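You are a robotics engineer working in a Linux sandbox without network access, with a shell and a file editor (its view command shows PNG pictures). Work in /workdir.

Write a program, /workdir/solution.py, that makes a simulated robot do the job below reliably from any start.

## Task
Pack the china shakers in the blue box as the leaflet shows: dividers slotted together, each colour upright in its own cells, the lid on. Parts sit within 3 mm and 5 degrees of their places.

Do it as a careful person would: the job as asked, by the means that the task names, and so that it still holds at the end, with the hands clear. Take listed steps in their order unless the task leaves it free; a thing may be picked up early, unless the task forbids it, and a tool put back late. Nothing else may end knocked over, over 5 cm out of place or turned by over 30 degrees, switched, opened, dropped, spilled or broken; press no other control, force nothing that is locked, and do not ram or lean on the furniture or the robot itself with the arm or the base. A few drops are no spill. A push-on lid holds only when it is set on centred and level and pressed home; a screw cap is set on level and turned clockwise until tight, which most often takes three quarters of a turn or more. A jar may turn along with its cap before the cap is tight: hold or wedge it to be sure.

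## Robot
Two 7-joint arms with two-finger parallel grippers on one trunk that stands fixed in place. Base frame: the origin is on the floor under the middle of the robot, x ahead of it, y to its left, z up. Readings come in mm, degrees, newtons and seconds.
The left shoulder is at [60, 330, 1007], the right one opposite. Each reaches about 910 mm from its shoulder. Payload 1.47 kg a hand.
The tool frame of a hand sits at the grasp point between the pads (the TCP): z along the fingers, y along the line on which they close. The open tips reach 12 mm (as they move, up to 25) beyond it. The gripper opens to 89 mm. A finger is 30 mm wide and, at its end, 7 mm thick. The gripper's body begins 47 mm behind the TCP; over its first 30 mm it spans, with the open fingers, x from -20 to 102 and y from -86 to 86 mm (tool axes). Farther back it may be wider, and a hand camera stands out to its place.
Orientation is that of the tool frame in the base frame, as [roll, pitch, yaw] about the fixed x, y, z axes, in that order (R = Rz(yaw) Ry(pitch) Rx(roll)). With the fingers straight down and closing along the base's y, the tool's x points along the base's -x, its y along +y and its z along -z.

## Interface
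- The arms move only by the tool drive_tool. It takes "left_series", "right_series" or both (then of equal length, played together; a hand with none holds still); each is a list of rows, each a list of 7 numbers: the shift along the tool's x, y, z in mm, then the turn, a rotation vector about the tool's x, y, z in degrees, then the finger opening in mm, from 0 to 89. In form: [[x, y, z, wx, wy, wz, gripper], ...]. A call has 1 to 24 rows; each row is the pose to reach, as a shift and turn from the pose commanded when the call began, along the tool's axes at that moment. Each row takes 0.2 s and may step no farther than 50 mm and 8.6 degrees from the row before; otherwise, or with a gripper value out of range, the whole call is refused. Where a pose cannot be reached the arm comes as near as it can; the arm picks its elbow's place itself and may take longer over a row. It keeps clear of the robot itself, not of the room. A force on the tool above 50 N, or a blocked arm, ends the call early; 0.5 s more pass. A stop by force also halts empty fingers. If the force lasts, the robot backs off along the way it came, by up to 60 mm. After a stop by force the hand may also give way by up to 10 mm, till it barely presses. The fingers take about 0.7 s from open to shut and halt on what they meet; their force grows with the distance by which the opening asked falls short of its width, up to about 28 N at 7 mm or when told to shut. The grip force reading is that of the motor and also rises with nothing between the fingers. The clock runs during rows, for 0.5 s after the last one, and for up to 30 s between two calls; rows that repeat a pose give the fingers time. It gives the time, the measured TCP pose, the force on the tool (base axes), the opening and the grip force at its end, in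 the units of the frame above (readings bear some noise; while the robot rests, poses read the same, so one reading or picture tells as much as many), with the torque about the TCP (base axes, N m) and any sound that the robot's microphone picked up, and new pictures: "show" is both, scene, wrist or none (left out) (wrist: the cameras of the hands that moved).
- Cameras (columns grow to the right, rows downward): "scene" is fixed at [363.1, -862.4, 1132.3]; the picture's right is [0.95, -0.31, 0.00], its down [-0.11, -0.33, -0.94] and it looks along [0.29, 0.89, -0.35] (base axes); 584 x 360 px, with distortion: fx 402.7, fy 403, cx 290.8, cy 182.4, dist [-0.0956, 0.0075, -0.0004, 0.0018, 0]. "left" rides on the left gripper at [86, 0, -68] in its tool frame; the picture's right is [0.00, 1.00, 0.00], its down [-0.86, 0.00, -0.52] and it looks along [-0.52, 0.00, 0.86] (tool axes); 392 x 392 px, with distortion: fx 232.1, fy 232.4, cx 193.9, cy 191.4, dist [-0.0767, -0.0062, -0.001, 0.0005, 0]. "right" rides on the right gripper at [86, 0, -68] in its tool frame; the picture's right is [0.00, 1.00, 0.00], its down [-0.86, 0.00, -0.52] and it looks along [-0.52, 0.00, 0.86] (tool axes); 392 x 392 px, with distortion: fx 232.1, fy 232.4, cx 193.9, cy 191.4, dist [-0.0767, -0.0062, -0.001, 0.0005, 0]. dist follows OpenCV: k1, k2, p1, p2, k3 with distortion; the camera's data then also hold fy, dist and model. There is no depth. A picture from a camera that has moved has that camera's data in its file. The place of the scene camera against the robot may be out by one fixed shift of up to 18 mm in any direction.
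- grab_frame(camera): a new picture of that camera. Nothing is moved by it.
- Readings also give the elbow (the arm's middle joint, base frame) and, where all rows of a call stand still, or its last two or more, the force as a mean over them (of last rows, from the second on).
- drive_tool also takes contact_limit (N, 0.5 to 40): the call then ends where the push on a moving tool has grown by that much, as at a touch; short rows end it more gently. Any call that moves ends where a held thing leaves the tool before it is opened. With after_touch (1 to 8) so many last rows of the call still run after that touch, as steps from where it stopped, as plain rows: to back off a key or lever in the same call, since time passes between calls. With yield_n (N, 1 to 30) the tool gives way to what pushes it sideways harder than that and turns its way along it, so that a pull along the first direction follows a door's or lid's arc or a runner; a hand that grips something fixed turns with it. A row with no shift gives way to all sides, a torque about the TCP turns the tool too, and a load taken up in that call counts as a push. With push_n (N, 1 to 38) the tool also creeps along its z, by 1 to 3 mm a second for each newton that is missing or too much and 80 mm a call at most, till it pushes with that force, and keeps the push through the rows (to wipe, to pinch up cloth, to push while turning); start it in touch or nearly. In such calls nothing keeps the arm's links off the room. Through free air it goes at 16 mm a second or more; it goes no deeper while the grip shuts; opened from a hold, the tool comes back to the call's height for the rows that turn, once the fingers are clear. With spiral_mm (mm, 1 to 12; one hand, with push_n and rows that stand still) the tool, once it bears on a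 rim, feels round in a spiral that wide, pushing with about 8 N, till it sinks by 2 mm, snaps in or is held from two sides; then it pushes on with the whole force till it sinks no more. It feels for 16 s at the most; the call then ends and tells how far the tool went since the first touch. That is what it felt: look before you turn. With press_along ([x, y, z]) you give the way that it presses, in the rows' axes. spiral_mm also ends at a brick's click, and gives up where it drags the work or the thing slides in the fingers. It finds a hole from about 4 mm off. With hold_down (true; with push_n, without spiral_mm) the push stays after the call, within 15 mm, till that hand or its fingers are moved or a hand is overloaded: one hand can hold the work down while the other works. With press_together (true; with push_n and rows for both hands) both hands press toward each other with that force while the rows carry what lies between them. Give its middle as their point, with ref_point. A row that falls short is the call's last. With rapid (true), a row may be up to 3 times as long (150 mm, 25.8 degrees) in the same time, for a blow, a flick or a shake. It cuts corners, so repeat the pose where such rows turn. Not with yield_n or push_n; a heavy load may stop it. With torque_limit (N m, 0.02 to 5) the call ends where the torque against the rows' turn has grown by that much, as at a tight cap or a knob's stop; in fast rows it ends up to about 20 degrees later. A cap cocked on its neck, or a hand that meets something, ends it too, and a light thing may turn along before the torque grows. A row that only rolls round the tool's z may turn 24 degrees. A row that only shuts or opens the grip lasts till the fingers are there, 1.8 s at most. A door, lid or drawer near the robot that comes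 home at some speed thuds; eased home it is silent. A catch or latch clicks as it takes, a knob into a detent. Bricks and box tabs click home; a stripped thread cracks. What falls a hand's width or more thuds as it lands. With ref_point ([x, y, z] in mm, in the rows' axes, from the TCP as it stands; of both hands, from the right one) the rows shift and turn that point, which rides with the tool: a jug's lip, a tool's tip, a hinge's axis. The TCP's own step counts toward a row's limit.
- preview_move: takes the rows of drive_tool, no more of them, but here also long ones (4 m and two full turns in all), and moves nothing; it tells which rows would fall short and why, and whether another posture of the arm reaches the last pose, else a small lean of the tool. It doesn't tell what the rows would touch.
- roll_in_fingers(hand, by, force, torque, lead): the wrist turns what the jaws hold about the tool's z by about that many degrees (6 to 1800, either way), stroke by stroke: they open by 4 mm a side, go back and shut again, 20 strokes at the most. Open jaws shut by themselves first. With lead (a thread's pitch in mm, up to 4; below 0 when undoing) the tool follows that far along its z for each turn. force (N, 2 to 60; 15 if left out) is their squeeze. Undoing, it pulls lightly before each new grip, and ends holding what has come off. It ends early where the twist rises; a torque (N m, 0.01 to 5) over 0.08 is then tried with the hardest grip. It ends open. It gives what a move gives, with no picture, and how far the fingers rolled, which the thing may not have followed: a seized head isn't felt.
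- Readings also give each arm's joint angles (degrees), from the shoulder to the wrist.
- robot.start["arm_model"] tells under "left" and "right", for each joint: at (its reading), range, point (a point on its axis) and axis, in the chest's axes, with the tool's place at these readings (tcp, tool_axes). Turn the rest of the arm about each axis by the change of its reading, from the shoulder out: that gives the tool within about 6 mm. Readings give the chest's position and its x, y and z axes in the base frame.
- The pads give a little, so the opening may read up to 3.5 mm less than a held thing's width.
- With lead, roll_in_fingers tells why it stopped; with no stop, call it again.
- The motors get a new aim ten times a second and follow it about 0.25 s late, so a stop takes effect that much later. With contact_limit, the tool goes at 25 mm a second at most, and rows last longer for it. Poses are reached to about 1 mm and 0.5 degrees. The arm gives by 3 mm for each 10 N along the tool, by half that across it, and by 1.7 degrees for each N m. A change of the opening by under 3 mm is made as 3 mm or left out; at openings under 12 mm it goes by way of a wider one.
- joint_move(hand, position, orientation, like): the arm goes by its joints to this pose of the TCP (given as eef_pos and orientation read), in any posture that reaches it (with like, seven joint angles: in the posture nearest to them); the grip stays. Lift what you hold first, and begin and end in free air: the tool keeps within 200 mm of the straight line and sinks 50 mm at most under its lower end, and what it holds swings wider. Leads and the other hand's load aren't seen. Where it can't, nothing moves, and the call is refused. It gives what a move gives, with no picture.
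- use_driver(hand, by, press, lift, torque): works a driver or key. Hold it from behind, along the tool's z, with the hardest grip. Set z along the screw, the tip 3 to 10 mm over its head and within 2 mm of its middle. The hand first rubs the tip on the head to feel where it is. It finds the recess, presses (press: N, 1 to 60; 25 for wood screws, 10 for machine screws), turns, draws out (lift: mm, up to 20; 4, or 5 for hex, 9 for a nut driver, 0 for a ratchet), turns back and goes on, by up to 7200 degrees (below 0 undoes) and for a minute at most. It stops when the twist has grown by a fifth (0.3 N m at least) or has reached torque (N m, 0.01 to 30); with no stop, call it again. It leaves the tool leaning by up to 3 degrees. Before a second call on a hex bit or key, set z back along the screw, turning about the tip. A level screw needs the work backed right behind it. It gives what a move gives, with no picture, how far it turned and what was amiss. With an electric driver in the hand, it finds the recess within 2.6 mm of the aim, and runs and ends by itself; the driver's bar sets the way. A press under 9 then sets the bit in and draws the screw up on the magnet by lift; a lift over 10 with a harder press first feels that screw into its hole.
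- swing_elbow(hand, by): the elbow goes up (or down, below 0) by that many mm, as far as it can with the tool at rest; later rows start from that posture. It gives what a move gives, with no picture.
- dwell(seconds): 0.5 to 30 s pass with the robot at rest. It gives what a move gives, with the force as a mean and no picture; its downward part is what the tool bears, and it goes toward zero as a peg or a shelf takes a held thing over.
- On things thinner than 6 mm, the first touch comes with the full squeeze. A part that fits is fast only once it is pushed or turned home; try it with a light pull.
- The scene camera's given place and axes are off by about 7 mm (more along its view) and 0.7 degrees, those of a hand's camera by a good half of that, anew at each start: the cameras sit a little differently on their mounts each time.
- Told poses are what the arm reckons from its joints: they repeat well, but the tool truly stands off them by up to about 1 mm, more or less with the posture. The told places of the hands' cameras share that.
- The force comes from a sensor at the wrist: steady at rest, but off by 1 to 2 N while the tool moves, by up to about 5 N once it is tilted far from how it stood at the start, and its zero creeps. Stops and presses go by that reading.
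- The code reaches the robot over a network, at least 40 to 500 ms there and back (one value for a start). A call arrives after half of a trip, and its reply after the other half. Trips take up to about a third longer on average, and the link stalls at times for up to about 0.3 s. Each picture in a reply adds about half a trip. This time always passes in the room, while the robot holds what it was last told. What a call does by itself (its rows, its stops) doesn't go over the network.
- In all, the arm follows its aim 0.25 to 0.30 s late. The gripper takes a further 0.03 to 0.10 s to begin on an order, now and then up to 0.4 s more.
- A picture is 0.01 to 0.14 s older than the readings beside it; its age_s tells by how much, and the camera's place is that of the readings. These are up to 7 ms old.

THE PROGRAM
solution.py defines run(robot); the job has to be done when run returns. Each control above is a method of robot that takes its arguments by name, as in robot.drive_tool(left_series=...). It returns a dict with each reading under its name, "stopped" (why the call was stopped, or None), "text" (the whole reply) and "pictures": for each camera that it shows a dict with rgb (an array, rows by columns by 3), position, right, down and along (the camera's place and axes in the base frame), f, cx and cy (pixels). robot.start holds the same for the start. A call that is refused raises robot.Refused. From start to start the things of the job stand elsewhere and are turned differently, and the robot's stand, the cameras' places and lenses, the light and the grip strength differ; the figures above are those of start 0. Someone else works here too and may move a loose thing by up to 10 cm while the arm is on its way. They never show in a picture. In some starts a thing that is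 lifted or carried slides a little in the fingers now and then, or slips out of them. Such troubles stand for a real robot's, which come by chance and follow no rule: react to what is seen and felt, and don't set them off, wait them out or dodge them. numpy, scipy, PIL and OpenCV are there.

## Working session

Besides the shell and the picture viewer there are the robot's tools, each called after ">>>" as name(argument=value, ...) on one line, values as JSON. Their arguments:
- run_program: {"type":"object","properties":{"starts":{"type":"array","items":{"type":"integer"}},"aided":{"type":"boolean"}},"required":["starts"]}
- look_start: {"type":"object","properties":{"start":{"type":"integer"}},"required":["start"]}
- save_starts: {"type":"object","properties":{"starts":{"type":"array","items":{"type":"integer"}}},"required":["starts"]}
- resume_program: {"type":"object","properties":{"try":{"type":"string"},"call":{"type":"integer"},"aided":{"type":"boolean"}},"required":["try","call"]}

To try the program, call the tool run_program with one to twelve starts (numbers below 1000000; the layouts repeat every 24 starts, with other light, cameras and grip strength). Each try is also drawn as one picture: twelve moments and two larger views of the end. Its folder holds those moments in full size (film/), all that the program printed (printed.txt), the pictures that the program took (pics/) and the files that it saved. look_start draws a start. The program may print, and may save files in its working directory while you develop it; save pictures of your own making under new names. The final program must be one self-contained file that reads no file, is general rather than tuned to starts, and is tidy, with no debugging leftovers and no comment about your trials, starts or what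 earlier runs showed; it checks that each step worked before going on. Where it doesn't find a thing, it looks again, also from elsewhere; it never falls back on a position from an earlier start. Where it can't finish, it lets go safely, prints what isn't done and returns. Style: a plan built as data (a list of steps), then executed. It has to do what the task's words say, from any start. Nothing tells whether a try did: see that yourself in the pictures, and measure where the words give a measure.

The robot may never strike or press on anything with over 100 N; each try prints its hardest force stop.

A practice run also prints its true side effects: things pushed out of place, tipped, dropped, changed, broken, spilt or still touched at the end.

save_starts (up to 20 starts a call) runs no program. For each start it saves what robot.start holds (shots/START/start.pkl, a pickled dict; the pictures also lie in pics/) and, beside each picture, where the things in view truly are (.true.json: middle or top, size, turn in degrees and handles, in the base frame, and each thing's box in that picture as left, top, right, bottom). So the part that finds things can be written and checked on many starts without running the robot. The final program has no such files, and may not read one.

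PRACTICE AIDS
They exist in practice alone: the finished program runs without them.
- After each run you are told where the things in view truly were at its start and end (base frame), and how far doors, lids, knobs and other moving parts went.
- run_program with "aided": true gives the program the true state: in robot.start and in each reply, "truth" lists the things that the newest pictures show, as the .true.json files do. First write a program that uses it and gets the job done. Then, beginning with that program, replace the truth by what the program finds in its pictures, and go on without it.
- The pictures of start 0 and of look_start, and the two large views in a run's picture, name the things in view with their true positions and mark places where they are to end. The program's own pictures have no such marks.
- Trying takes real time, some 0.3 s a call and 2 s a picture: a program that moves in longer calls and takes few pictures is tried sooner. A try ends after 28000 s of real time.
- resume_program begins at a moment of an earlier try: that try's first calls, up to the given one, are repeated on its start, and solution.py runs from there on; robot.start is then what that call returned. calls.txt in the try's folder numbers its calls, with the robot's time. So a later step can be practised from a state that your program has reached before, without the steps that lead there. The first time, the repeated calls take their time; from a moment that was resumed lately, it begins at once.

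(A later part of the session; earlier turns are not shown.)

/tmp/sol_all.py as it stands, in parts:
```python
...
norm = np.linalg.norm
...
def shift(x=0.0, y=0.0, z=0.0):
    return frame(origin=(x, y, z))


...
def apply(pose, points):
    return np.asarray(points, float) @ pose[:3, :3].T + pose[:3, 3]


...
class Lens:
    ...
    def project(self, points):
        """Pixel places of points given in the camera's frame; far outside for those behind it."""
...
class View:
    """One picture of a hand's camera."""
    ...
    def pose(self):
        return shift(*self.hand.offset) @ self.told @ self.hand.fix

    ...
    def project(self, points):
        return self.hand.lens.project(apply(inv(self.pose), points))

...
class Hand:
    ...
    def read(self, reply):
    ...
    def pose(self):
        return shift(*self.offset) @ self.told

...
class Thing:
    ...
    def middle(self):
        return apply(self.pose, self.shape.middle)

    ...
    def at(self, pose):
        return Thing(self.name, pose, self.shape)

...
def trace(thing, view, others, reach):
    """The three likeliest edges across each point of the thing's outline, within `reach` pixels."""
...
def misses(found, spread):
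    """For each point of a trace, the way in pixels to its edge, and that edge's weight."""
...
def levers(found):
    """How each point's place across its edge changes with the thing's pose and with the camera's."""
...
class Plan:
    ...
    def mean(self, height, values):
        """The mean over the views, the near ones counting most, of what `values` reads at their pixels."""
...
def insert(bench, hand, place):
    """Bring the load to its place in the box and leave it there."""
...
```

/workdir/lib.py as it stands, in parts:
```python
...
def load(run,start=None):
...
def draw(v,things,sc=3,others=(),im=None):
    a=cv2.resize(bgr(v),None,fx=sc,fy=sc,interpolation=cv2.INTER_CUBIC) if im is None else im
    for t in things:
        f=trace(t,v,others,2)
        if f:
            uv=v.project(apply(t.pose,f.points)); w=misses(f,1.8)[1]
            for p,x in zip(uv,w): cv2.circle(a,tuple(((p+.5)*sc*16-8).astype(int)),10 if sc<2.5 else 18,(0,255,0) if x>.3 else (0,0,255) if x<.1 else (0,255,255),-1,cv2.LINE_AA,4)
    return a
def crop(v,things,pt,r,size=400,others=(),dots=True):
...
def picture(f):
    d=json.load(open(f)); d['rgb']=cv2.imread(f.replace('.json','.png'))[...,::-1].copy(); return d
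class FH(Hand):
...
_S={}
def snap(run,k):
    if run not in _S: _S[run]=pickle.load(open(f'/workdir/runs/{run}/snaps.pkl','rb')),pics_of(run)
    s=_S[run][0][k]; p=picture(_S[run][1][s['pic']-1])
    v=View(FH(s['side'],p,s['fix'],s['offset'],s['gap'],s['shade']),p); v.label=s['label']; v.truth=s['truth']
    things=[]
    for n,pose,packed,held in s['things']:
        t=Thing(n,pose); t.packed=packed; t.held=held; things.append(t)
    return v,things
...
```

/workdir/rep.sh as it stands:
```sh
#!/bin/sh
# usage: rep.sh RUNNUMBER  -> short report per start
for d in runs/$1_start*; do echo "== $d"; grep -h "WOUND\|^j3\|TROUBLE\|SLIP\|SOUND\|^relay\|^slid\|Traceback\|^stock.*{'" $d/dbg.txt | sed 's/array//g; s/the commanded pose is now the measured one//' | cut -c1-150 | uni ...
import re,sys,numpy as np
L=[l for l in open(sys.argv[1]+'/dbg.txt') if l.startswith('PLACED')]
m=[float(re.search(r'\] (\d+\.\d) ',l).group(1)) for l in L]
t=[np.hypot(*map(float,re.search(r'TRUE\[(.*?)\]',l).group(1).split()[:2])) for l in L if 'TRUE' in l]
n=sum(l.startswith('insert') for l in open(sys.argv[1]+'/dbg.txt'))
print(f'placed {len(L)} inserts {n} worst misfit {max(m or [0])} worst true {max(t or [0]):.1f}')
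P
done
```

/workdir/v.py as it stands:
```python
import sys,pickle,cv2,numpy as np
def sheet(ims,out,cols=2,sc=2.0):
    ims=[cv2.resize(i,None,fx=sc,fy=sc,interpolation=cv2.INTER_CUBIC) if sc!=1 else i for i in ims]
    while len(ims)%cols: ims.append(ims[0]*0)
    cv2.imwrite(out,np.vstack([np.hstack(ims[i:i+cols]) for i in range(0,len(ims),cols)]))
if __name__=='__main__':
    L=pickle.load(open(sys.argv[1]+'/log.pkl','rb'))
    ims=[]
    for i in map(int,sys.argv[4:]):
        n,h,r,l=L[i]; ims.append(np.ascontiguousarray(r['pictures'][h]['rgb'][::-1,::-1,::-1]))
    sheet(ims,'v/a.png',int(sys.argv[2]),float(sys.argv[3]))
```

```bash
cd /workdir; ./rep.sh 036; grep -h "^weight" runs/036_start*/dbg.txt | sed 's/ divider/_divider/' | awk '{k=$2" "$3; n[k]++; s[k]+=$4; if(!(k in mx)||$4>mx[k])mx[k]=$4; if(!(k in mn)||$4<mn[k])mn[k]=$4} END{for(k in n) printf "%s n%d mean %.1f min %.1f max %.1f\n",k,n[k],s[k]/n[k],mn[k],mx[k]}' | sort; grep -h -B2 -A2 "^straightened" runs/036_start*/dbg.txt | cut -c1-150 | head -40
```

```text
== runs/036_start108
relay blue (([680., -80., 748.]), 0)
relay green None
relay black (([695.4, -366.7, 761.8]), 97)
relay blue (([695.2, 560. , 750.9]), 9)
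relay black (([796.6, 116.6, 742.5]), 9)
WOUND left False [-141.4, -57.5, 149.9, 51.5, 27.8, 64.4, 80.7] [739. 19.8 889.3]
relay white (([664.5, -313.2, 759.3]), 94)
relay white (([816.6, 36.6, 742.9]), 9)
slid None [-0.2 0.3 0.1] [632.7 154. 739.9 -77.3] [680.7 90. 739.9 -89.3]
relay green (([670. , 260. , 764.7]), 104)
relay green (([700. , 255.2, 741.9]), 9)
slid None [0.3 0.2 0.4] [681.4 90.1 739.8 -89.3] [617.4 90.1 739.8 -89.3]
TROUBLE the long divider does not go into its place
WOUND left False [109.8, -6.1, -72.8, 123.2, -13.0, 23.9, -90.4] [529.4 -10.9 1030.]
stock 22 14 {'long divider': 2} 1103.6
stock 9 16 {'long divider': 2} 1144.0
stock 3 19 {'long divider': 2} 1200.8
TROUBLE no long divider is to be seen
stock 22 13 {'long divider': 1} 1298.4
stock 9 15 {'long divider': 1} 1347.1
stock 3 18 {'long divider': 1} 1393.8
TROUBLE no long divider is to be seen
stock 22 13 {'short divider': 1} 1573.9
stock 9 15 {'short divider': 1} 1622.4
stock 3 18 {'short divider': 1} 1668.8
TROUBLE the short divider does not go into its place
stock 22 13 {'short divider': 1} 2108.1
stock 9 15 {'short divider': 1} 2156.8
stock 3 18 {'short divider': 1} 2202.0
SLIP None 2.8
TROUBLE the short divider does not go into its place
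stock 22 13 {'short divider': 1} 2547.6
stock 9 15 {'short divider': 1} 2596.0
stock 3 18 {'short divider': 1} 2634.2
TROUBLE the short divider is wedged in the box
stock 22 13 {'short divider': 1} 2851.2
stock 9 15 {'short divider': 1} 2891.3
stock 3 19 {'short divider': 1} 2932.8
TROUBLE the short divider does not go into its place
stock 22 13 {'short divider': 2} 3229.2
stock 9 15 {'short divider': 2} 3278.2
stock 3 18 {'short divider': 2} 3322.1
TROUBLE no short divider is to be seen
stock 22 13 {'short divider': 2} 3425.8
stock 9 15 {'short divider': 1} 3469.5
WOUND left False [-66.3, 8.3, 57.5, 107.9, -10.6, 48.0, -92.7] [627.5 450.6 1030.]
stock 3 19 {'short divider': 1} 3526.9
TROUBLE the short divider does not go into its place
stock 22 13 {'short divider': 1} 3810.0
stock 9 15 {'short divider': 1} 3860.1
stock 3 18 {'short divider': 1} 3903.5
TROUBLE the short divider does not go into its place
stock 22 13 {'short divider': 2} 4193.0
stock 9 15 {'short divider': 2} 4243.5
stock 3 18 {'short divider': 2} 4289.5
j3 [14.5 22.6 31.6 41.1 149.9]
placed 3 inserts 55 worst misfit 0.4 worst true 25.1
== runs/036_start132
WOUND left False [-33.6, 18.0, 55.1, 110.5, -20.3, 48.5, 13.8] [598.8 165.1 942.3]
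stock 22 20 {'white': 1} 96.8
stock 9 23 {'white': 1} 154.5
stock 3 26 {'white': 1} 191.4
relay blue (([680., -80., 748.]), 0)
relay green None
relay black (([664.6, -313.4, 762.5]), 97)
relay blue (([695.3, 558.7, 750.9]), 9)
relay black (([815.8, 97.6, 742.5]), 9)
slid None [-0.1 -1.3 0.5] [632.9 154.1 740.1 -77.2] [680.9 90.1 740.1 -89.2]
relay green (([670.2, 260. , 763.8]), 103)
relay green (([700. , 255.2, 741.9]), 9)
slid None [-0.4 0.9 -0.3] [681. 90.9 740. -89.] [617. 90.9 740. -89.]
TROUBLE no white is to be seen
relay white (([695.8, -82.4, 750.9]), 9)
j3 [13.5 23.5 35. 44.1 55.1]
placed 18 inserts 18 worst misfit 0.6 worst true 1.8
== runs/036_start147
relay blue (([680., 220., 740.]), 0)
relay black (([593.3, -435.4, 761.9]), 97)
relay black (([795.3, 118.7, 742.5]), 9)
j3 [14.5 22.1 26.6 38.7 47.4]
placed 18 inserts 18 worst misfit 0.6 worst true 2.0
== runs/036_start156
relay blue (([700., 20., 740.]), 0)
relay green None
relay blue (([700., 560., 748.]), 0)
relay black (([650.8, -380. , 761.6]), 96)
relay black (([658.7, -75.3, 750.5]), 9)
relay blue (([755.3, 258.7, 742.9]), 9)
relay white (([593.2, -355.4, 759.4]), 95)
relay white (([796.6, 116.6, 742.9]), 9)
slid None [-0.3 0. -0.4] [632. 154.9 740. -77.3] [680. 90.9 740. -89.3]
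relay green (([670. , 260. , 764.6]), 104)
relay green (([680. , 255.2, 741.9]), 9)
slid None [2.1 0.3 2.7] [680. 90.7 739.7 -89.3] [616. 90.7 739.7 -89.3]
TROUBLE the lid does not go into its place
j3 [11.3 18.1 27.3 35.2 45.2]
placed 18 inserts 26 worst misfit 0.7 worst true 2.1
== runs/036_start158
relay black (([644.6, -373.4, 762.3]), 97)
relay green (([640. , -289.5, 770.]), 100)
relay green (([675.8, -117.6, 749.9]), 9)
relay black (([655.2, -400. , 742.5]), 9)
relay blue (([681.3, -35.3, 742.9]), 9)
WOUND left False [-32.5, 15.8, 57.4, 116.2, -18.9, 44.5, -77.2] [566.6 126.9 926.7]
j3 [10.8 17.8 27.1 40. 57.4]
placed 19 inserts 19 worst misfit 1.0 worst true 3.0
== runs/036_start159
relay black (([720., -40., 748.]), 0)
relay blue (([740., 320., 740.]), 0)
relay white (([600., -100., 748.]), 0)
relay red (([640., 680., 740.]), 0)
relay blue (([760., 60., 740.]), 0)
slid None [-0.2 0.4 -0.5] [679.8 190.5 740. -111.5] [631.8 158.5 740. -111.5]
j3 [8.8 16.8 25.1 31.4 41.]
placed 19 inserts 19 worst misfit 1.1 worst true 2.8
black 14 n21 mean 0.7 min 0.0 max 1.0
blue 14 n21 mean 0.7 min 0.0 max 1.0
green 14 n19 mean 0.7 min 0.4 max 1.5
lid 14 n6 mean 1.3 min 1.1 max 1.5
long_divider 14 n13 mean 0.2 min -0.2 max 0.6
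red 14 n11 mean 0.8 min 0.5 max 1.1
short_divider 14 n23 mean 0.2 min -0.3 max 0.5
white 14 n17 mean 0.7 min 0.3 max 1.0
yellow 14 n10 mean 0.5 min 0.2 max 1.1
#124 see long divider [617.8 420.8 768.2] 0 0.56 104 true[126.2 -591.8 -11.2] t113 y-4.7
shut 3.7 3 [0.6 4.8 -0.1] [7.8 -0.5 0.2] F [2. 0.6 0.8]
straightened [0.6 0.7] [0.1 0.1 0.1]
weight long divider 14 0.4
#125 grip long divider [0.2 0.2 0.2] [0.1 -0. -0.3] 0.44 true[126.7 -592.3 -24.9] t113 y-5.1
--
#100 see short divider [614.7 443.6 768.6] 0 0.78 77 true[-0.7 0.4 -0.6] t0 y0.1
shut 3.1 3 [0.2 3.7 0.9] [6.1 -0.8 0.3] F [-0.2 0.5 -0.2]
straightened [0. 1.] [-0.6 0.7 0.2]
weight short divider 14 0.3
#101 grip short divider [-0.1 0. 0.1] [0.1 0. -0.] 0.75 true[-1.4 0.4 -0.6] t0 y-0.0
--
#119 see short divider [614.4 444.1 768.3] 0 0.75 73 true[-0.4 -0.1 -0.3] t0 y0.2
shut 3.1 3 [0.3 3.8 -0.] [6. -0.9 0.1] F [1.8 -0.4 1.5]
straightened [0.2 0.7] [0.8 -0.1 1.]
weight short divider 14 0.2
#120 grip short divider [-0.1 -0.4 -0.1] [-0.2 -0.1 0.4] 0.69 true[-0.2 0.4 -0.2] t0 y0.6
```

```bash
cd /workdir; n=$(grep -n "^clasp.*long divider" runs/036_start108/dbg.txt | head -1 | cut -d: -f1); grep "^calib\|^mount" runs/036_start108/dbg.txt; sed -n "$((n-3)),$((n+100))p" runs/036_start108/dbg.txt | cut -c1-170
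```

```text
mount left 11 [-1.9 2. 0.4]
mount right 15 [1.7 2.8 1.4]
calib [9.2 8.9 9.9 9.9 9. 9.5] [1.1 -0. 1.1 -2.3 2.6 0.2 0. -0.2 0.] [-1.1 0. 0.4 2.1 3.4 0.9 -0.2 0.3 0.2]
find_box [617.9 90.9 739.8 90.8] 0.892648306544709 317
box_way [617.9 90.9 739.8 -89.2] [] []
#66 see long divider [766. -166.1 768.1] 0 0.7 446 true[-1. -3.9 -0.1] t0 y-0.1
clasp right long divider [766. -166.1 768.1] 0 lean [1.9 8.5] spin 77 cost 19.2 789.4
#67 see long divider [765.6 -165.4 767.9] 0 0.59 139 true[-0.6 -4.6 0.1] t0 y-0.0
#68 see long divider [765.7 -164.5 767.7] 0 0.54 139 true[-0.7 -5.5 0.3] t0 y-0.0
#69 see long divider [765.7 -164.4 767.7] 0 0.59 98 true[-0.7 -5.6 0.3] t0 y-0.0
shut 2.8 3 [-0. 1.3 -0.7] [1.8 -0.7 0.3] F [-0.4 -0.4 -0.7]
weight long divider 14 0.5
#70 grip long divider [0.1 0. 0.1] [0. -0. -0.1] 0.38 true[-0.9 -5.4 0.2] t2 y-0.2
inland [764.3 -160.6] [764.3 -160.6]
insert long divider (0, 0) lean [-0.1 8.7] spin 55 slack 9
#71 grip long divider [0.1 -0.1 0.3] [-0.1 -0.1 0.1] 0.43 true[-0.5 -5.5 0.1] t0 y-0.4
#72 measure_box [0.1 -0.5 0.3 0.1] 0.88 244 true[-0.9 -0.5 -0.1] t0 y0.1
#73 grip long divider [0.1 -0. 0.2] [-0. -0.1 0.] 0.45 true[-0.8 -5.1 0.6] t0 y0.0
#74 measure_box [0.3 0.1 0.1 0.1] 0.9 216 true[-1.3 -0.6 -0.1] t0 y0.0
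miss [0.1 -0.1 0.3] [-0.2 -0. 0.] TRUE[4.4 0.4 50.] t0
ease row 10 (right hand): F changed by as muc [-0.4 -0.2 9.] 0.2 F [-0.5 -0.1 0.2] gap 2.8
insert long divider (0, 0) lean [-0.2 8.7] spin 55 slack 8
#75 grip long divider [-0.8 -0.1 -0.8] [-0.1 5.6 0.3] 0.55 true[-0.8 -4.9 0.5] t0 y0.3
#76 measure_box [-0.4 0. -0.2 -0.1] 0.88 249 true[-0.9 -0.6 0.1] t0 y0.1
#77 grip long divider [-0.4 0. -1.5] [-0. 5.2 0.2] 0.52 true[-1.1 -5.4 -0.] t6 y-0.1
#78 measure_box [0.2 -0.1 0.3 0.1] 0.91 209 true[-1.1 -0.5 -0.2] t0 y0.0
miss [0.2 -0.5 0.8] [0.2 0.6 0.1] TRUE[4.4 0.4 50.] t6
ease row 8 (right hand): F changed by as much [0.1 -0.2 12.3] 0.6 F [-0.5 -0.9 0.] gap 2.8
touched 18.27
ease row 9 (right hand): F changed by as much [0.3 0.5 34.1] 0.4 F [-0.6 -1.1 0.5] gap 2.8
pressed 18.07 [-0.6 -1.1 0.5] [0.15, -0.02, 0.04]
#79 measure_box [-0.3 0.2 0.1 0.3] 0.87 168 true[-0.8 0.2 -0.3] t0 y-0.3
insert long divider (1.5, 0) lean [0.3 3.7] spin 55 slack -4
#80 grip long divider [-0.1 -0.1 0.2] [-0.1 2.5 0.3] 0.47 true[-0.8 -5. 3.7] t12 y-0.2
#81 measure_box [0.2 0. -0.4 -0.] 0.93 254 true[-1. 0.2 0.1] t0 y-0.3
#82 grip long divider [-0. 0.1 0.1] [-0. 2.4 0.2] 0.51 true[-0.9 -5.1 3.2] t10 y-0.2
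#83 measure_box [-0.2 0. 0.1 0.] 0.87 211 true[-0.8 0.1 -0.] t0 y-0.3
miss [0.2 -0.6 -0.2] [0.2 0.1 -0.1] TRUE[3.4 0.4 52.] t10
ease row 9 (right hand): F changed by as much [0.1 -0.2 10.] 0.5 F [-0.4 -0.5 -0.5] gap 2.8
touched 15.98
ease row 6 (right hand): F changed by as much [1. -0.1 32.] 0.1 F [-1. -0.9 0.2] gap 2.8
pressed 15.98 [-1. -0.9 0.2] [0.18, -0.08, 0.04]
ease None [-1.4 -0.5 -0.6] 0.1 F [-0.4 -0.4 -0.7] gap 2.8
#84 measure_box [0.4 0.4 0.3 0.2] 0.88 171 true[-1.2 -0.2 -0.3] t0 y-0.4
insert long divider (-1.5, 0) lean [-0.2 6.2] spin 56 slack 2
#85 grip long divider [-0.2 0. -0.2] [-0. 0. 0.3] 0.57 true[-1. -4.1 3.8] t13 y0.4
#86 measure_box [-0.4 -0.2 -0.4 -0.1] 0.89 254 true[-0.8 0. 0.1] t0 y-0.4
#87 grip long divider [-0.2 0. -0.] [-0. -0. 0.2] 0.58 true[-1.2 -4.3 4.3] t11 y0.5
#88 measure_box [0.3 0.1 -0.1 0.] 1.0 187 true[-1.1 -0.1 0.1] t0 y-0.4
miss [0.1 0.4 -0.2] [-0. 0.1 0.1] TRUE[5.4 -0.6 53.] t11
ease row 9 (right hand): F changed by as much [0.5 -0.2 10.3] 0.6 F [-0.4 -0.7 1.2] gap 2.8
touched 16.28
ease row 9 (right hand): F changed by as much [0.2 0.2 32.1] 0.3 F [-0.4 -0.4 0.5] gap 2.8
pressed 16.08 [-0.4 -0.4 0.5] [0.23, -0.05, 0.0]
#89 measure_box [0.6 0.4 0.3 -0.] 1.0 146 true[-1.7 -0.5 -0.2] t0 y-0.3
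insert long divider (0, 1.5) lean [-0.2 8.6] spin 55 slack 8
#90 grip long divider [-0.4 0. -0.2] [-0. -2.4 0.2] 0.54 true[-0.7 -4.4 4.8] t13 y0.7
#91 measure_box [-0.1 0.1 -0.5 0.] 0.89 249 true[-1.5 -0.6 0.3] t0 y-0.3
#92 grip long divider [-0.3 -0. -0.3] [-0.1 -2.4 0.3] 0.53 true[-0.4 -4.8 3.6] t11 y-0.2
#93 measure_box [-0. -0.1 0.5 -0.] 0.99 188 true[-1.5 -0.4 -0.2] t0 y-0.3
miss [0.7 -0.1 0.2] [-0.4 0.4 -0.1] TRUE[3.4 -0.6 53.] t11
ease row 7 (right hand): F changed by as much [0.4 -0.9 13.3] 0.2 F [-0.2 -0.5 -0.4] gap 2.8
touched 19.26
ease row 9 (right hand): F changed by as much [0.5 0.1 32.3] 0.7 F [-0.4 0. 0.2] gap 2.8
pressed 16.26 [-0.4 0. 0.2] [0.26, -0.02, 0.02]
#94 measure_box [0.9 2.6 -0. 0.3] 1.0 147 true[-1.4 0. -0.2] t0 y0.4
insert long divider (0, -1.5) lean [-0.4 11.] spin 56 slack 9
#95 grip long divider [0. 0. 0.1] [-0. -2.6 0.3] 0.53 true[-0.9 -4.8 5.2] t13 y0.4
#96 measure_box [-0.3 -0.2 -0.4 -0.1] 0.89 244 true[-1. 0.2 0.2] t0 y0.5
#97 grip long divider [-0. -0.1 0.2] [-0.1 -2.6 0.4] 0.57 true[-0.8 -4.8 4.9] t13 y0.5
#98 measure_box [0.1 0.2 0.3 -0.] 1.0 186 true[-1.1 -0. -0.1] t0 y0.5
miss [0.1 -0.9 -0.] [-0.3 0. 0.] TRUE[4.9 2.3 54.] t13
#99 grip long divider [-0. -0.1 0.1] [-0.1 -2.6 0.4] 0.5 true[-0.8 -5.4 4.9] t13 y0.5
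#100 measure_box [0. 0.1 0. 0.] 1.0 188 true[-1.1 -0.1 -0.2] t0 y0.5
miss [0.7 0.3 -0.1] [0.2 -0.2 -0.] TRUE[4.9 1.3 54.] t13
ease None [0.2 -1.3 0.1] 0.3 F [-0.4 -0.7 -0.8] gap 2.8
#101 grip long divider [-0. -0.1 0.2] [-0.1 -2.6 0.3] 0.52 true[-0.9 -4.7 5.2] t13 y0.4
#102 measure_box [-0. -0. -0.1 0.1] 1.0 187 true[-1.1 -0. -0.1] t0 y0.4
miss [-0.9 0.2 -0.3] [0.2 -0.2 -0.] TRUE[5.9 1.3 54.] t13
#103 grip long divider [0. -0.1 0.2] [-0.1 -2.6 0.3] 0.55 true[-1. -5. 5.2] t13 y0.4
#104 measure_box [-0.1 0.3 -0.1 -0.] 1.0 186 true[-1. -0.3 0.] t0 y0.4
miss [-0.2 -0. -0.3] [0. 0.4 -0.] TRUE[4.9 1.3 54.] t13
ease row 9 (right hand): F changed by as much [1. 1.1 9.7] 0.1 F [-0.5 -0.6 0.] gap 2.8
touched 15.75
ease row 7 (right hand): F changed by as much [1.1 0.6 31.6] 0.1 F [-0.2 -0.9 0.3] gap 2.8
pressed 15.65 [-0.2 -0.9 0.3] [0.21, -0.02, 0.02]
ease None [-1.8 -0.1 -0.5] 0.1 F [-0.2 -0.7 -1.] gap 2.8
#105 measure_box [1.4 1.3 0. -0.2] 1.0 143 true[-1.4 -0.6 -0.] t0 y-0.4
insert long divider (3, 0) lean [-0.3 11.2] spin 55 slack 8
#106 grip long divider [-0.7 0. -0.6] [-0. -4.7 0.2] 0.54 true[-0.7 -4.2 4.] t13 y0.3
#107 measure_box [-0.3 -0.3 0.1 -0.1] 0.88 239 true[-1.2 -0.3 -0.2] t0 y-0.3
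#108 grip long divider [-0.6 -0.1 -0.6] [-0.1 -4.8 0.3] 0.52 true[-0.2 -3.9 4.7] t11 y-0.0
#109 measure_box [-0. 0.4 -0.2 0.1] 1.0 183 true[-1.1 -0.7 0.] t0 y-0.4
miss [-0.5 0.3 0.3] [-0. 0.3 -0.4] TRUE[0.4 0.5 54.] t11
ease row 9 (right hand): F changed by as much [0.2 0.6 9.9] 0.3 F [-0.4 -0.5 1.] gap 2.8
touched 15.91
ease row 8 (right hand): F changed by as much [0.8 0.7 30.9] 0.3 F [-0.3 -0.9 -0.8] gap 2.8
pressed 14.91 [-0.3 -0.9 -0.8] [0.05, -0.03, -0.01]
#110 measure_box [0.2 -0.1 0.2 0.3] 1.0 138 true[-1.3 0.4 -0.1] t0 y0.3
insert long divider (-3, 0) lean [-0.4 13.3] spin 56 slack 16
#111 grip long divider [-0.6 -0. -0.7] [-0.1 -4.7 0.3] 0.52 true[-0.5 -4.5 4.3] t12 y0.5
#112 measure_box [-0.3 0.1 0. 0.] 0.99 209 true[-1.1 0.3 -0.2] t0 y0.3
#113 grip long divider [-0.6 -0.1 -0.5] [-0.1 -4.8 0.3] 0.55 true[-0.4 -4. 5.3] t12 y0.5
#114 measure_box [-0.1 -0.1 -0.2 -0.] 1.0 189 true[-1. 0.4 0.] t0 y0.3
miss [-0.4 0.1 -0.3] [-0.1 0.3 -0.2] TRUE[7.9 0.2 54.] t12
ease row 9 (right hand): F changed by as much [1.1 -0.4 10.] 0.5 F [-0.2 -1. -0.2] gap 2.8
touched 16.04
```

```bash
cd /workdir; cat > /tmp/b1.py <<'E'
import sys; sys.path.insert(0,'/workdir')
from lib import *
run='036_start108'
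def views_at(run,k,n):
    v,th=snap(run,k); s=_S[run][0][k] if False else __import__('lib')._S[run][0][k]; P=__import__('lib')._S[run][1]
    vs=[]
    for j in range(s['pic']-n,s['pic']):
        p=picture(P[j]); vs.append(View(FH(s['side'],p,s['fix'],s['offset'],s['gap'],s['shade']),p))
    return vs,th,s
if __name__=='__main__':
    vs,th,s=views_at(run,66,3)
    d=min((t for t in th if t.name=='long divider'),key=lambda t:t.middle[0])
    ims=[]
    for v in vs:
        ims.append(cv2.resize(draw(v,[d],2,th),(500,500)))
    for e in (-97,97):
        for v in vs: ims.append(crop(v,[d],apply(d.pose,(e,0,25)),32,500,th))
    sheet(ims,'v/a.png',3,1)
E
python3 /tmp/b1.py
```

```text
(no output)
```

View /workdir/v/a.png

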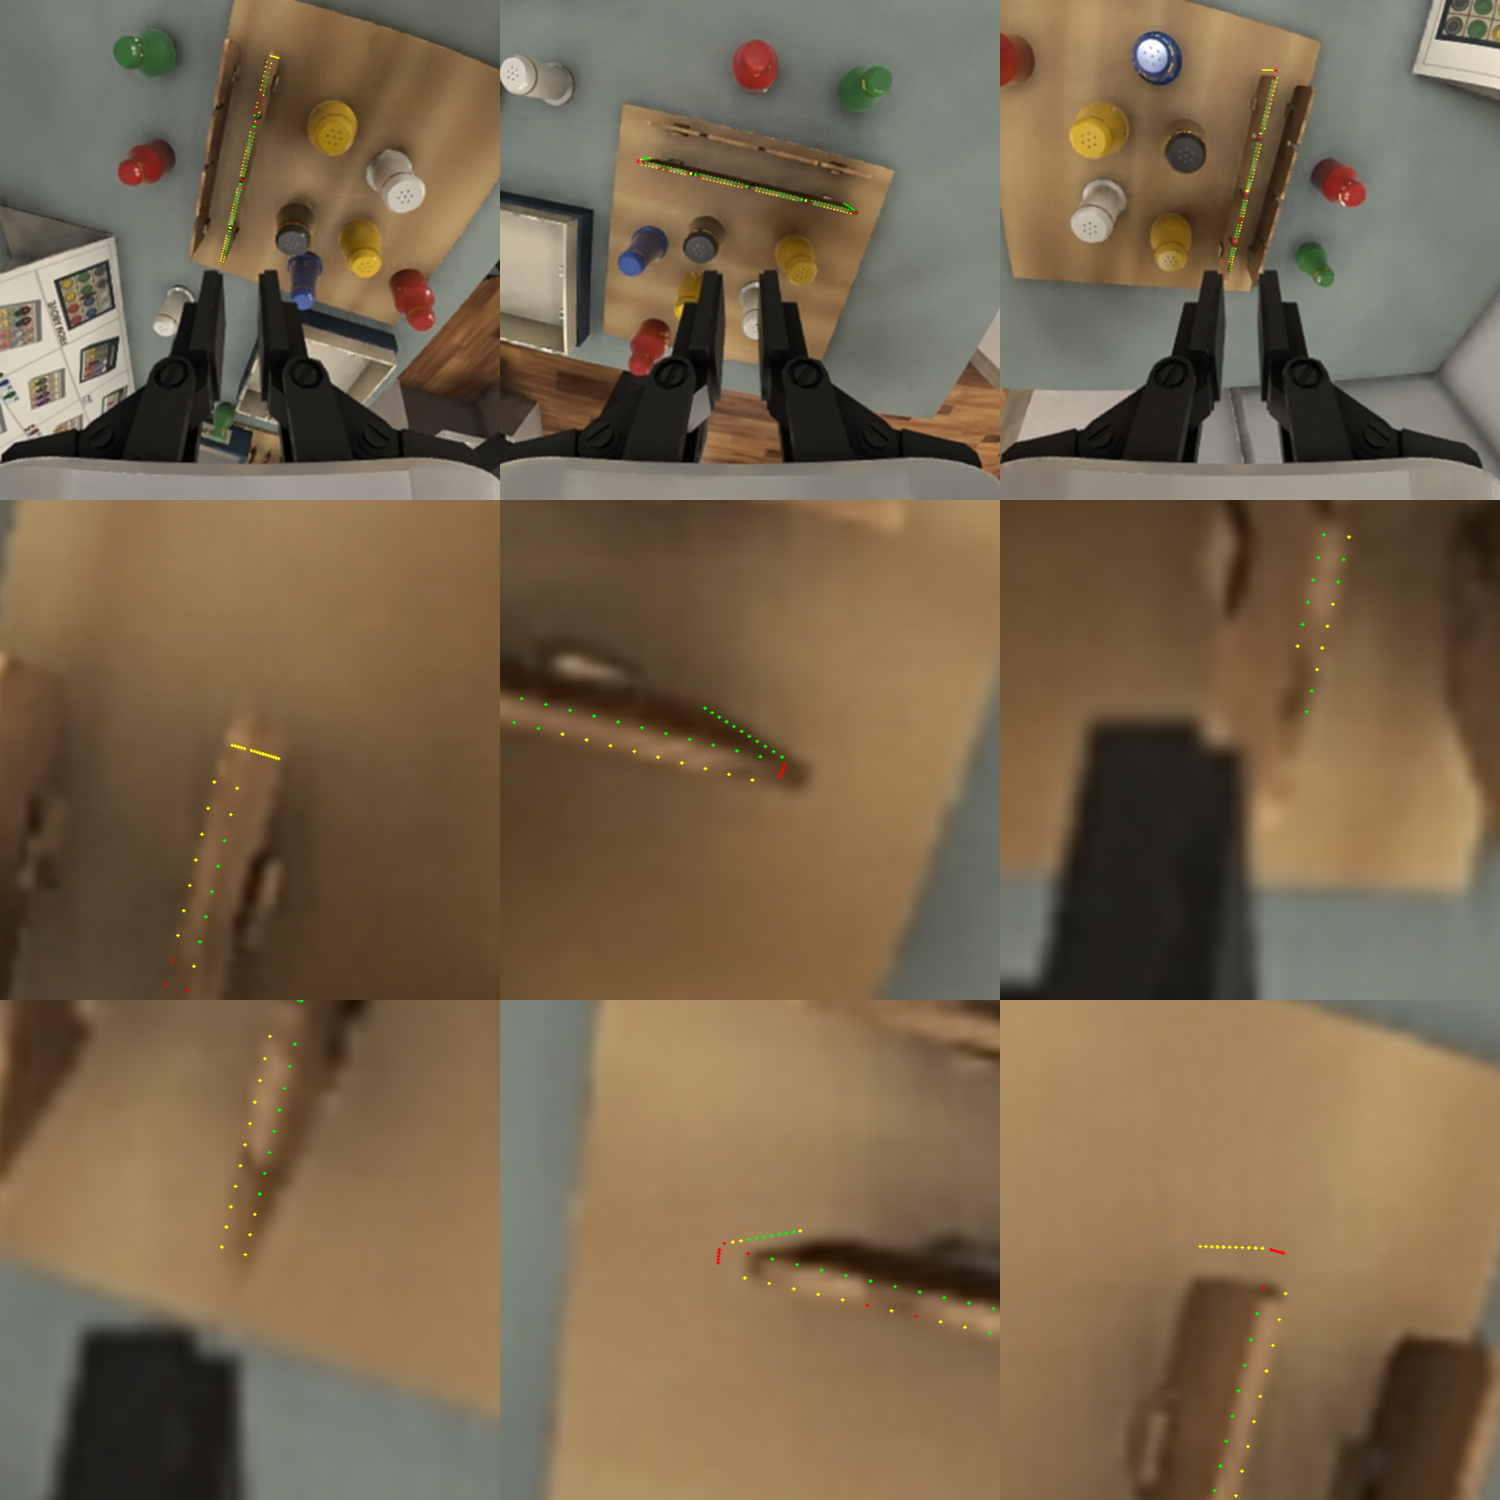

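```bash
cd /workdir; export OMP_NUM_THREADS=1 OPENBLAS_NUM_THREADS=1; ls -d runs/02[3-7]_start* runs/036* | while read d; do [ -f $d/snaps.pkl ] && echo -n "${d#runs/} "; done; echo; cat > /tmp/b2.py <<'E'
import sys,re,os; sys.path.insert(0,'/workdir'); sys.path.insert(0,'/tmp')
import lib
from lib import *
from b1 import views_at
def cases(runs):
    for run in runs:
        L=open(f'/workdir/runs/{run}/dbg.txt').read().split('\n')
        for i,l in enumerate(L[:-1]):
            m=re.match(r'#(\d+) see (long|short) divider \[(.*?)\].*true\[(.*?)\] t0',l)
            if m and L[i+1].startswith('clasp') and 'divider' in L[i+1]:
                mid=np.array(m[3].split(),float); err=np.array(m[4].split(),float)
                if norm(err)<12 and mid[2]>765.5: yield run,int(m[1]),m[2]+' divider',mid,mid+err
def load_case(run,k,name,mid):
    vs,th,s=views_at(run,k,3)
    P=lib._S[run][1]
    d=min((t for t in th if t.name==name),key=lambda t:norm(t.middle-mid))
    vs=[v for v,p in zip(vs,P[s['pic']-3:s['pic']]) if s['side'] in p.split('/')[-1] and norm(v.project(d.middle)-(194,145))<60]
    return vs,th,d
def profile(d,vs,th,S):
    others=[t for t in th if t is not d]; out=[]
    for s in S:
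        g=d.at(d.pose@shift(s)); num=den=0
        for v in vs:
            f=trace(g,v,others,2)
            if not f: continue
            w=misses(f,1.2)[1]; lev=(levers(f)[0][:,:3]@g.pose[:3,0])**2
            num+=w@lev; den+=lev.sum()
        out.append(num/max(den,1e-6))
    return np.array(out)
RUNS=[r.split('/')[-2] for r in sorted(glob.glob('/workdir/runs/02[5-7]_start*/snaps.pkl')+glob.glob('/workdir/runs/036_start*/snaps.pkl'))]
if __name__=='__main__':
    S=np.arange(-10,10.1,.5); R=[]
    for run,k,name,mid,true in list(cases(RUNS))[int(sys.argv[1])::2]:
        vs,th,d=load_case(run,k,name,mid); e=(true-d.middle)@d.pose[:3,0]
        p=profile(d,vs,th,S); b=S[p.argmax()]; second=p[np.abs(S-b)>2.2].max()
        R.append((name,e,e-b,p.max(),second,len(vs),run,k))
    pickle.dump(R,open(f'/tmp/R{sys.argv[1]}.pkl','wb'))
E
(python3 /tmp/b2.py 0 &) ; python3 /tmp/b2.py 1; sleep 8; python3 - <<'E'
import pickle,numpy as np
R=sum((pickle.load(open(f'/tmp/R{k}.pkl','rb')) for k in (0,1)),[])
for n in ('long divider','short divider'):
    A=np.array([r[1:6] for r in R if r[0]==n]); print(n,len(A),'old rms %.2f max %.1f new rms %.2f max %.1f'%(np.sqrt((A[:,0]**2).mean()),np.abs(A[:,0]).max(),np.sqrt((A[:,1]**2).mean()),np.abs(A[:,1]).max()),'ratio',np.percentile(A[:,3]/A[:,2],[50,90,100]).round(2))
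for r in R:
    if max(abs(r[1]),abs(r[2]))>1.6 or r[4]/r[3]>.8: print(r[0],np.round(r[1:6],2),r[6:])
E
```

```text
025_start72 025_start75 025_start78 025_start84 025_start86 025_start92 025_start93 027_start100 027_start101 027_start103 027_start104 027_start105 027_start106 027_start107 027_start109 027_start111 027_start84 027_start97 027_start98 036_start108 036_start132 036_start147 036_start156 036_start158 036_start159 
long divider 50 old rms 1.02 max 3.9 new rms 0.87 max 2.2 ratio [0.47 0.65 0.72]
short divider 77 old rms 1.02 max 2.2 new rms 1.00 max 2.2 ratio [0.37 0.53 0.93]
short divider [-2.11 -2.11  0.41  0.14  3.  ] ('025_start72', 70)
short divider [-1.64 -1.64  0.33  0.12  3.  ] ('025_start75', 53)
short divider [1.67 1.67 0.29 0.11 3.  ] ('025_start86', 79)
short divider [-1.61 -1.61  0.35  0.13  3.  ] ('027_start101', 50)
short divider [1.67 1.67 0.31 0.13 3.  ] ('027_start104', 70)
long divider [-2.24 -2.24  0.27  0.15  3.  ] ('027_start105', 50)
short divider [2.06 2.06 0.32 0.13 3.  ] ('027_start106', 70)
short divider [-1.65 -1.65  0.41  0.14  3.  ] ('025_start72', 59)
short divider [-1.62 -1.62  0.33  0.12  3.  ] ('025_start75', 64)
short divider [0.65 0.65 0.23 0.22 3.  ] ('027_start100', 52)
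short divider [-2.09 -2.09  0.34  0.12  3.  ] ('027_start101', 39)
short divider [-1.78 -1.78  0.37  0.12  3.  ] ('027_start105', 67)
short divider [-2.19 -2.19  0.23  0.14  3.  ] ('027_start105', 91)
long divider [-3.94  0.06  0.3   0.21  3.  ] ('036_start108', 66)
short divider [1.77 1.77 0.35 0.13 3.  ] ('036_start158', 79)
```

```bash
cd /workdir; export OMP_NUM_THREADS=1 OPENBLAS_NUM_THREADS=1; cat > /tmp/b3.py <<'E'
import sys; sys.path.insert(0,'/tmp')
from b2 import *
def profiles(d,vs,th,S):
    others=[t for t in th if t is not d]; out=[]
    for s in S:
        g=d.at(d.pose@shift(s)); W=[];Lv=[]
        for v in vs:
            f=trace(g,v,others,2)
            if not f: continue
            W.append(misses(f,1.5)[1]); Lv.append((levers(f)[0][:,:3]@g.pose[:3,0]))
        W=np.concatenate(W); Lv=np.abs(np.concatenate(Lv))
        out.append([W@Lv**2/(Lv**2).sum(),W**2@Lv**2/(Lv**2).sum(),W**3@Lv**2/(Lv**2).sum(),W**2@Lv/Lv.sum(),W**2@(Lv>.25)/(Lv>.25).sum()])
    return np.array(out).T
S=np.arange(-10,10.1,1.); R=[]
for run,k,name,mid,true in list(cases(RUNS))[int(sys.argv[1])::2]:
    vs,th,d=load_case(run,k,name,mid); e=(true-d.middle)@d.pose[:3,0]
    P=profiles(d,vs,th,S); row=[]
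    for p in P:
        b=S[p.argmax()]; row.append((e-b,p[np.abs(S-b)>2.2].max()/p.max()))
    R.append((name,run,k,np.array(row)))
pickle.dump(R,open(f'/tmp/R{sys.argv[1]}.pkl','wb'))
E
(python3 /tmp/b3.py 0 &) ; python3 /tmp/b3.py 1; sleep 6; python3 - <<'E'
import pickle,numpy as np
np.set_printoptions(precision=2,suppress=True)
R=sum((pickle.load(open(f'/tmp/R{k}.pkl','rb')) for k in (0,1)),[])
for n in ('long divider','short divider'):
    A=np.array([r[3] for r in R if r[0]==n]); print(n,'rms',np.sqrt((A[:,:,0]**2).mean(0)),'max',np.abs(A[:,:,0]).max(0)); print(np.percentile(A[:,:,1],[50,90,97,100],axis=0))
E
```

```text
long divider rms [0.86 0.87 0.87 0.87 0.86] max [2.24 2.24 2.24 2.24 2.24]
[[0.48 0.36 0.31 0.39 0.4 ]
 [0.64 0.52 0.47 0.54 0.54]
 [0.68 0.57 0.54 0.58 0.55]
 [0.7  0.59 0.55 0.58 0.56]]
short divider rms [1.02 1.05 1.05 1.02 1.02] max [2.19 2.35 2.35 2.19 2.19]
[[0.4  0.25 0.18 0.28 0.29]
 [0.55 0.38 0.29 0.4  0.39]
 [0.63 0.48 0.39 0.47 0.43]
 [0.94 0.87 0.79 0.7  0.51]]
```

```bash
cd /workdir; for f in runs/0[12]*_start*/dbg.txt runs/036*/dbg.txt; do awk '/^clasp/{p=$3} /held thing left|slipped|^SLIP/{print p}' $f; done | sort | uniq -c; grep -h "^clasp" runs/0[12]*_start*/dbg.txt runs/036*/dbg.txt | awk '{print $3}' | sort | uniq -c | tr '\n' ' '; echo; n=$(grep -n "^clasp.*lid" runs/036_start156/dbg.txt | head -1 | cut -d: -f1); sed -n "$((n-2)),\$p" runs/036_start156/dbg.txt | cut -c1-150 | awk 'NR<42 || /TROUBLE/{f=f||/TROUBLE/; print; next} f'
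```

```text
      7 black
     10 blue
      2 green
      2 lid
      1 long
      3 red
      3 short
      4 white
      2 yellow
    233 black     318 blue      49 box     171 green      53 lid     140 long     147 red     194 short     139 white     110 yellow 
check green 0.63 TRUE[1.5 1. 0.] t0
#272 see lid [741.4 401.7 781.1] 0 0.94 835 
clasp left lid [741.4 401.7 781.1] 0 lean [-0.1 0.] spin 86 cost 14.8 1605.2
#273 see lid [741.6 402. 781.7] 0 0.89 230 
#274 see lid [741.5 402. 781.8] 0 0.93 224 
ease None [-0.7 -0.6 0.9] 0.3 F [0.6 0. 0.6] gap 27.6
#275 see lid [741.4 402. 781.8] 0 0.77 168 
shut 13.9 12 [0.3 0.5 0.7] [-0.3 -0.1 -0.1] F [0.5 0. 0.5]
weight lid 14 1.4
#276 grip lid [0. 0. -0.1] [-0.1 0. 0.] 0.84 
inland [741.1 402.3] [741.1 402.3]
insert lid (0, 0) lean [-0. 0.1] spin 24 slack 89
#277 grip lid [0. -0. -0.1] [-0.2 0. 0.] 0.73 
#278 measure_box [-0.4 0.1 0.4 -0.1] 0.74 128 true[0.2 -0.9 -0.9] t0 y-0.3
#279 grip lid [0.1 0. -0.1] [-0.1 0. 0.] 0.74 
#280 measure_box [-6.2 -0.2 -0.2 -0.] 0.75 139 true[6.4 -0.7 -0.6] t0 y-0.3
miss [-0.6 6.2 -0.7] [-0.1 0.2 -0.1] 
#281 grip lid [0. 0. -0.1] [-0.1 -0. 0.] 0.69 
#282 measure_box [-1.7 -0.1 0.2 -0.] 0.8 130 true[8.1 -0.6 -0.8] t0 y-0.3
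miss [1. 2. 0.7] [-0.4 -0.2 0.4] 
ease None [-1.1 0.7 0.1] 0.4 F [1. -0.5 -0.7] gap 13.9
#283 grip lid [0. -0. -0.1] [-0.2 0.1 0.1] 0.7 
#284 measure_box [-1.2 0.3 -0.1 0.] 0.78 131 true[9.3 -0.9 -0.7] t0 y-0.3
miss [-0.7 0.4 0.1] [0.3 0.1 -0.2] 
#285 grip lid [0.1 -0. -0.1] [-0.1 0.1 0.1] 0.7 
#286 measure_box [0.3 -0.2 0.2 0.] 0.77 124 true[8.9 -0.7 -0.9] t0 y-0.3
miss [0.7 0.2 -0.4] [0. -0.1 0.1] 
ease row 17 (left hand): F changed by as much [-0.5 0.3 8.8] 0.5 F [0.3 -0.4 0.6] gap 13.9
insert lid (0, 0) lean [-0.1 0.1] spin 24 slack 96
#287 grip lid [0. -0. -0.1] [-0.1 0.6 0.1] 0.66 
#288 measure_box [0.3 0.3 0.1 0.] 0.75 122 true[8.6 -1. -0.9] t0 y-0.4
#289 grip lid [0. -0. -0.] [-0.1 0.6 0.1] 0.67 
#290 measure_box [-0. -0. -0. -0.] 0.75 123 true[8.6 -0.9 -0.9] t0 y-0.3
miss [-0.1 0.2 -0.4] [-0. -0.1 0.1] 
ease row 16 (left hand): F changed by as much [0.3 -0.4 9.5] 0.3 F [1.1 0. -0.3] gap 13.9
insert lid (1.5, 0) lean [-0.7 -0.] spin 24 slack 93
#291 grip lid [0. -0. -0.1] [-0.1 1. 0.1] 0.64 
#292 measure_box [0.4 -0.1 -0.1 0.1] 0.72 121 true[8.3 -0.8 -0.9] t0 y-0.4
#293 grip lid [0. -0.1 -0.1] [-0.1 1. 0.1] 0.66 
#294 measure_box [0.1 -0.1 -0. -0.1] 0.73 123 true[8.2 -0.7 -0.8] t0 y-0.3
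miss [0.8 0.2 0.1] [0.2 0.2 -0.1] 
TROUBLE the lid does not go into its place
#325 grip lid [-0.1 -0.1 -0.8] [0.2 2.5 0.1] 0.87 
ease row 16 (left hand): F changed by as much [0.1 -0.6 13.8] 0.3 F [0.8 0. 0.6] gap 13.9
stock 22 13 {} 1846.1
#326 measure_box [-0.2 0.1 -0. 0.1] 0.99 735 true[-0.6 -0.9 -0.4] t0 y-0.4
#327 see blue [618.5 164.4 775.9] 0 0.89 310 true[-0.5 -1.4 -0.9] t0
check blue 0.58 TRUE[-0.5 -1. 0.] t0
#328 see black [570. 63.4 775.7] 0 0.91 368 
check black 0.92 
#329 see green [621. 15.5 775.8] 0 0.91 412 true[-0. -0.5 -0.8] t0
check green 0.69 TRUE[0.5 2. 0.] t0
#330 see white [570.1 162.9 776.2] 0 0.8 344 true[-0.1 -0.9 -1.2] t0
check white 0.29 TRUE[0.5 0. 0.] t0
#331 see red [667.9 113.7 775.5] 0 0.87 397 true[0.1 -0.7 -0.5] t0
check red 0.59 TRUE[0.5 0. 0.] t0
#332 see yellow [667.6 65.1 775.6] 0 0.81 353 true[-0.6 -1.1 -0.6] t0
check yellow 0.65 TRUE[0.5 -1. 0.] t0
#333 see red [668.3 162.6 775.7] 1 0.89 336 true[-0.3 -0.6 -0.7] t0
check red 0.58 TRUE[0.5 0. 0.] t0
#334 see yellow [669.1 16.7 775.5] 0 0.75 389 true[-0.1 -0.7 -0.5] t0
check yellow 0.06 TRUE[-0.5 1. 0.] t0
#335 see blue [619.6 115. 776.] 0 0.88 366 true[-0.6 -1. -1.] t0
check blue 0.36 TRUE[-0.5 0. 0.] t0
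#336 see black [571.2 17.7 775.8] 0 0.9 237 
check black 0.82 
#337 see white [569.4 114.1 776.3] 0 0.81 353 true[-0.4 -1.1 -1.3] t0
check white 0.6 TRUE[0.5 -1. 0.] t0
#338 see green [619.7 64.3 776.] 0 0.9 383 true[0.3 -1.3 -1.] t0
check green 0.58 TRUE[1.5 1. 0.] t0
#339 see lid [741.1 401.4 780.7] 0 0.92 873 
clasp left lid [741.1 401.4 780.7] 0 lean [-0.2 -0.1] spin 86 cost 14.8 1893.6
#340 see lid [741.2 402.1 781.5] 0 0.89 229 
#341 see lid [741. 402. 781.6] 0 0.92 223 
#342 see lid [741. 401.9 781.6] 0 0.81 169 
shut 13.9 12 [0.1 -0.8 0.6] [-0.2 -0. -0.1] F [1.3 -0.2 0.3]
weight lid 14 1.1
#343 grip lid [-0.8 -0.1 0.2] [0.3 -0. 0.] 0.86 
inland [741.2 402.4] [741.2 402.4]
insert lid (0, 0) lean [0.1 -0.3] spin 24 slack 89
#344 grip lid [-0.7 -0.1 0.] [0.2 0.2 0.] 0.73 
#345 measure_box [0. 0. 0.3 0.1] 0.79 123 true[-0.6 -1. -0.7] t0 y-0.4
#346 grip lid [-0.7 -0.1 0.] [0.2 0.2 0.] 0.74 
#347 measure_box [0.2 -0. 0.1 -0.] 0.83 123 true[-0.8 -0.9 -0.7] t0 y-0.4
miss [-0.1 0.1 -0.3] [0.2 -0.1 -0.1] 
ease row 7 (left hand): F changed by as much [-0.2 -0.4 10.6] 0.2 F [1.1 0. 1.] gap 13.9
touched 0.58
ease row 12 (left hand): F changed by as much [0.1 -0.2 28.1] 0.2 F [0.9 0.1 1.8] gap 13.9
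pressed 0.08 [0.9 0.1 1.8] [0.04, 0.06, -0.04]
#348 see lid [619.4 89.6 799.] 0 0.92 814 
PLACED lid [0.4 -0.4 -0.8] [0. -0.1 -0.] 0.3  1951.8
j3 [11.3 18.1 27.3 35.2 45.2]
cpu 382
```

```bash
cd /workdir; export OMP_NUM_THREADS=1 OPENBLAS_NUM_THREADS=1; for f in runs/0[12]*_start*/dbg.txt runs/036*/dbg.txt; do awk -v f=$f '/^clasp/{p=$3} /held thing left|slipped|^SLIP/{if(p=="lid"||p=="long"||p=="short")print f,p,substr($0,1,110)}' $f; done; cat > /tmp/b4.py <<'E'
import sys; sys.path.insert(0,'/workdir')
from lib import *
ims=[]
for k in (278,280,286):
    v,th=snap('036_start156',k); ims.append(draw(v,[t for t in th if t.name=='box'],2,th)[:640,60:720])
sheet(ims,'v/a.png',3,1)
E
python3 /tmp/b4.py
```

```text
runs/015_start53/dbg.txt lid Traceback (most recent call last): File "solution.py", line 2093, in run _run(_Robot(robot)) ~~~~^^^^^^^^^^^^^
runs/016_start61/dbg.txt short TROUBLE the left hand did not arrive (stopped in row 6 (left hand): the held thing left the tool; the commande
runs/017_start74/dbg.txt short TROUBLE the left hand did not arrive (stopped in row 5 (left hand): the held thing left the tool; the commande
runs/018_start65/dbg.txt lid SLIP None 14.1
runs/020_start60/dbg.txt long TROUBLE the right hand did not arrive (stopped in row 6 (right hand): the held thing left the tool; the comman
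runs/036_start108/dbg.txt short SLIP None 2.8
```

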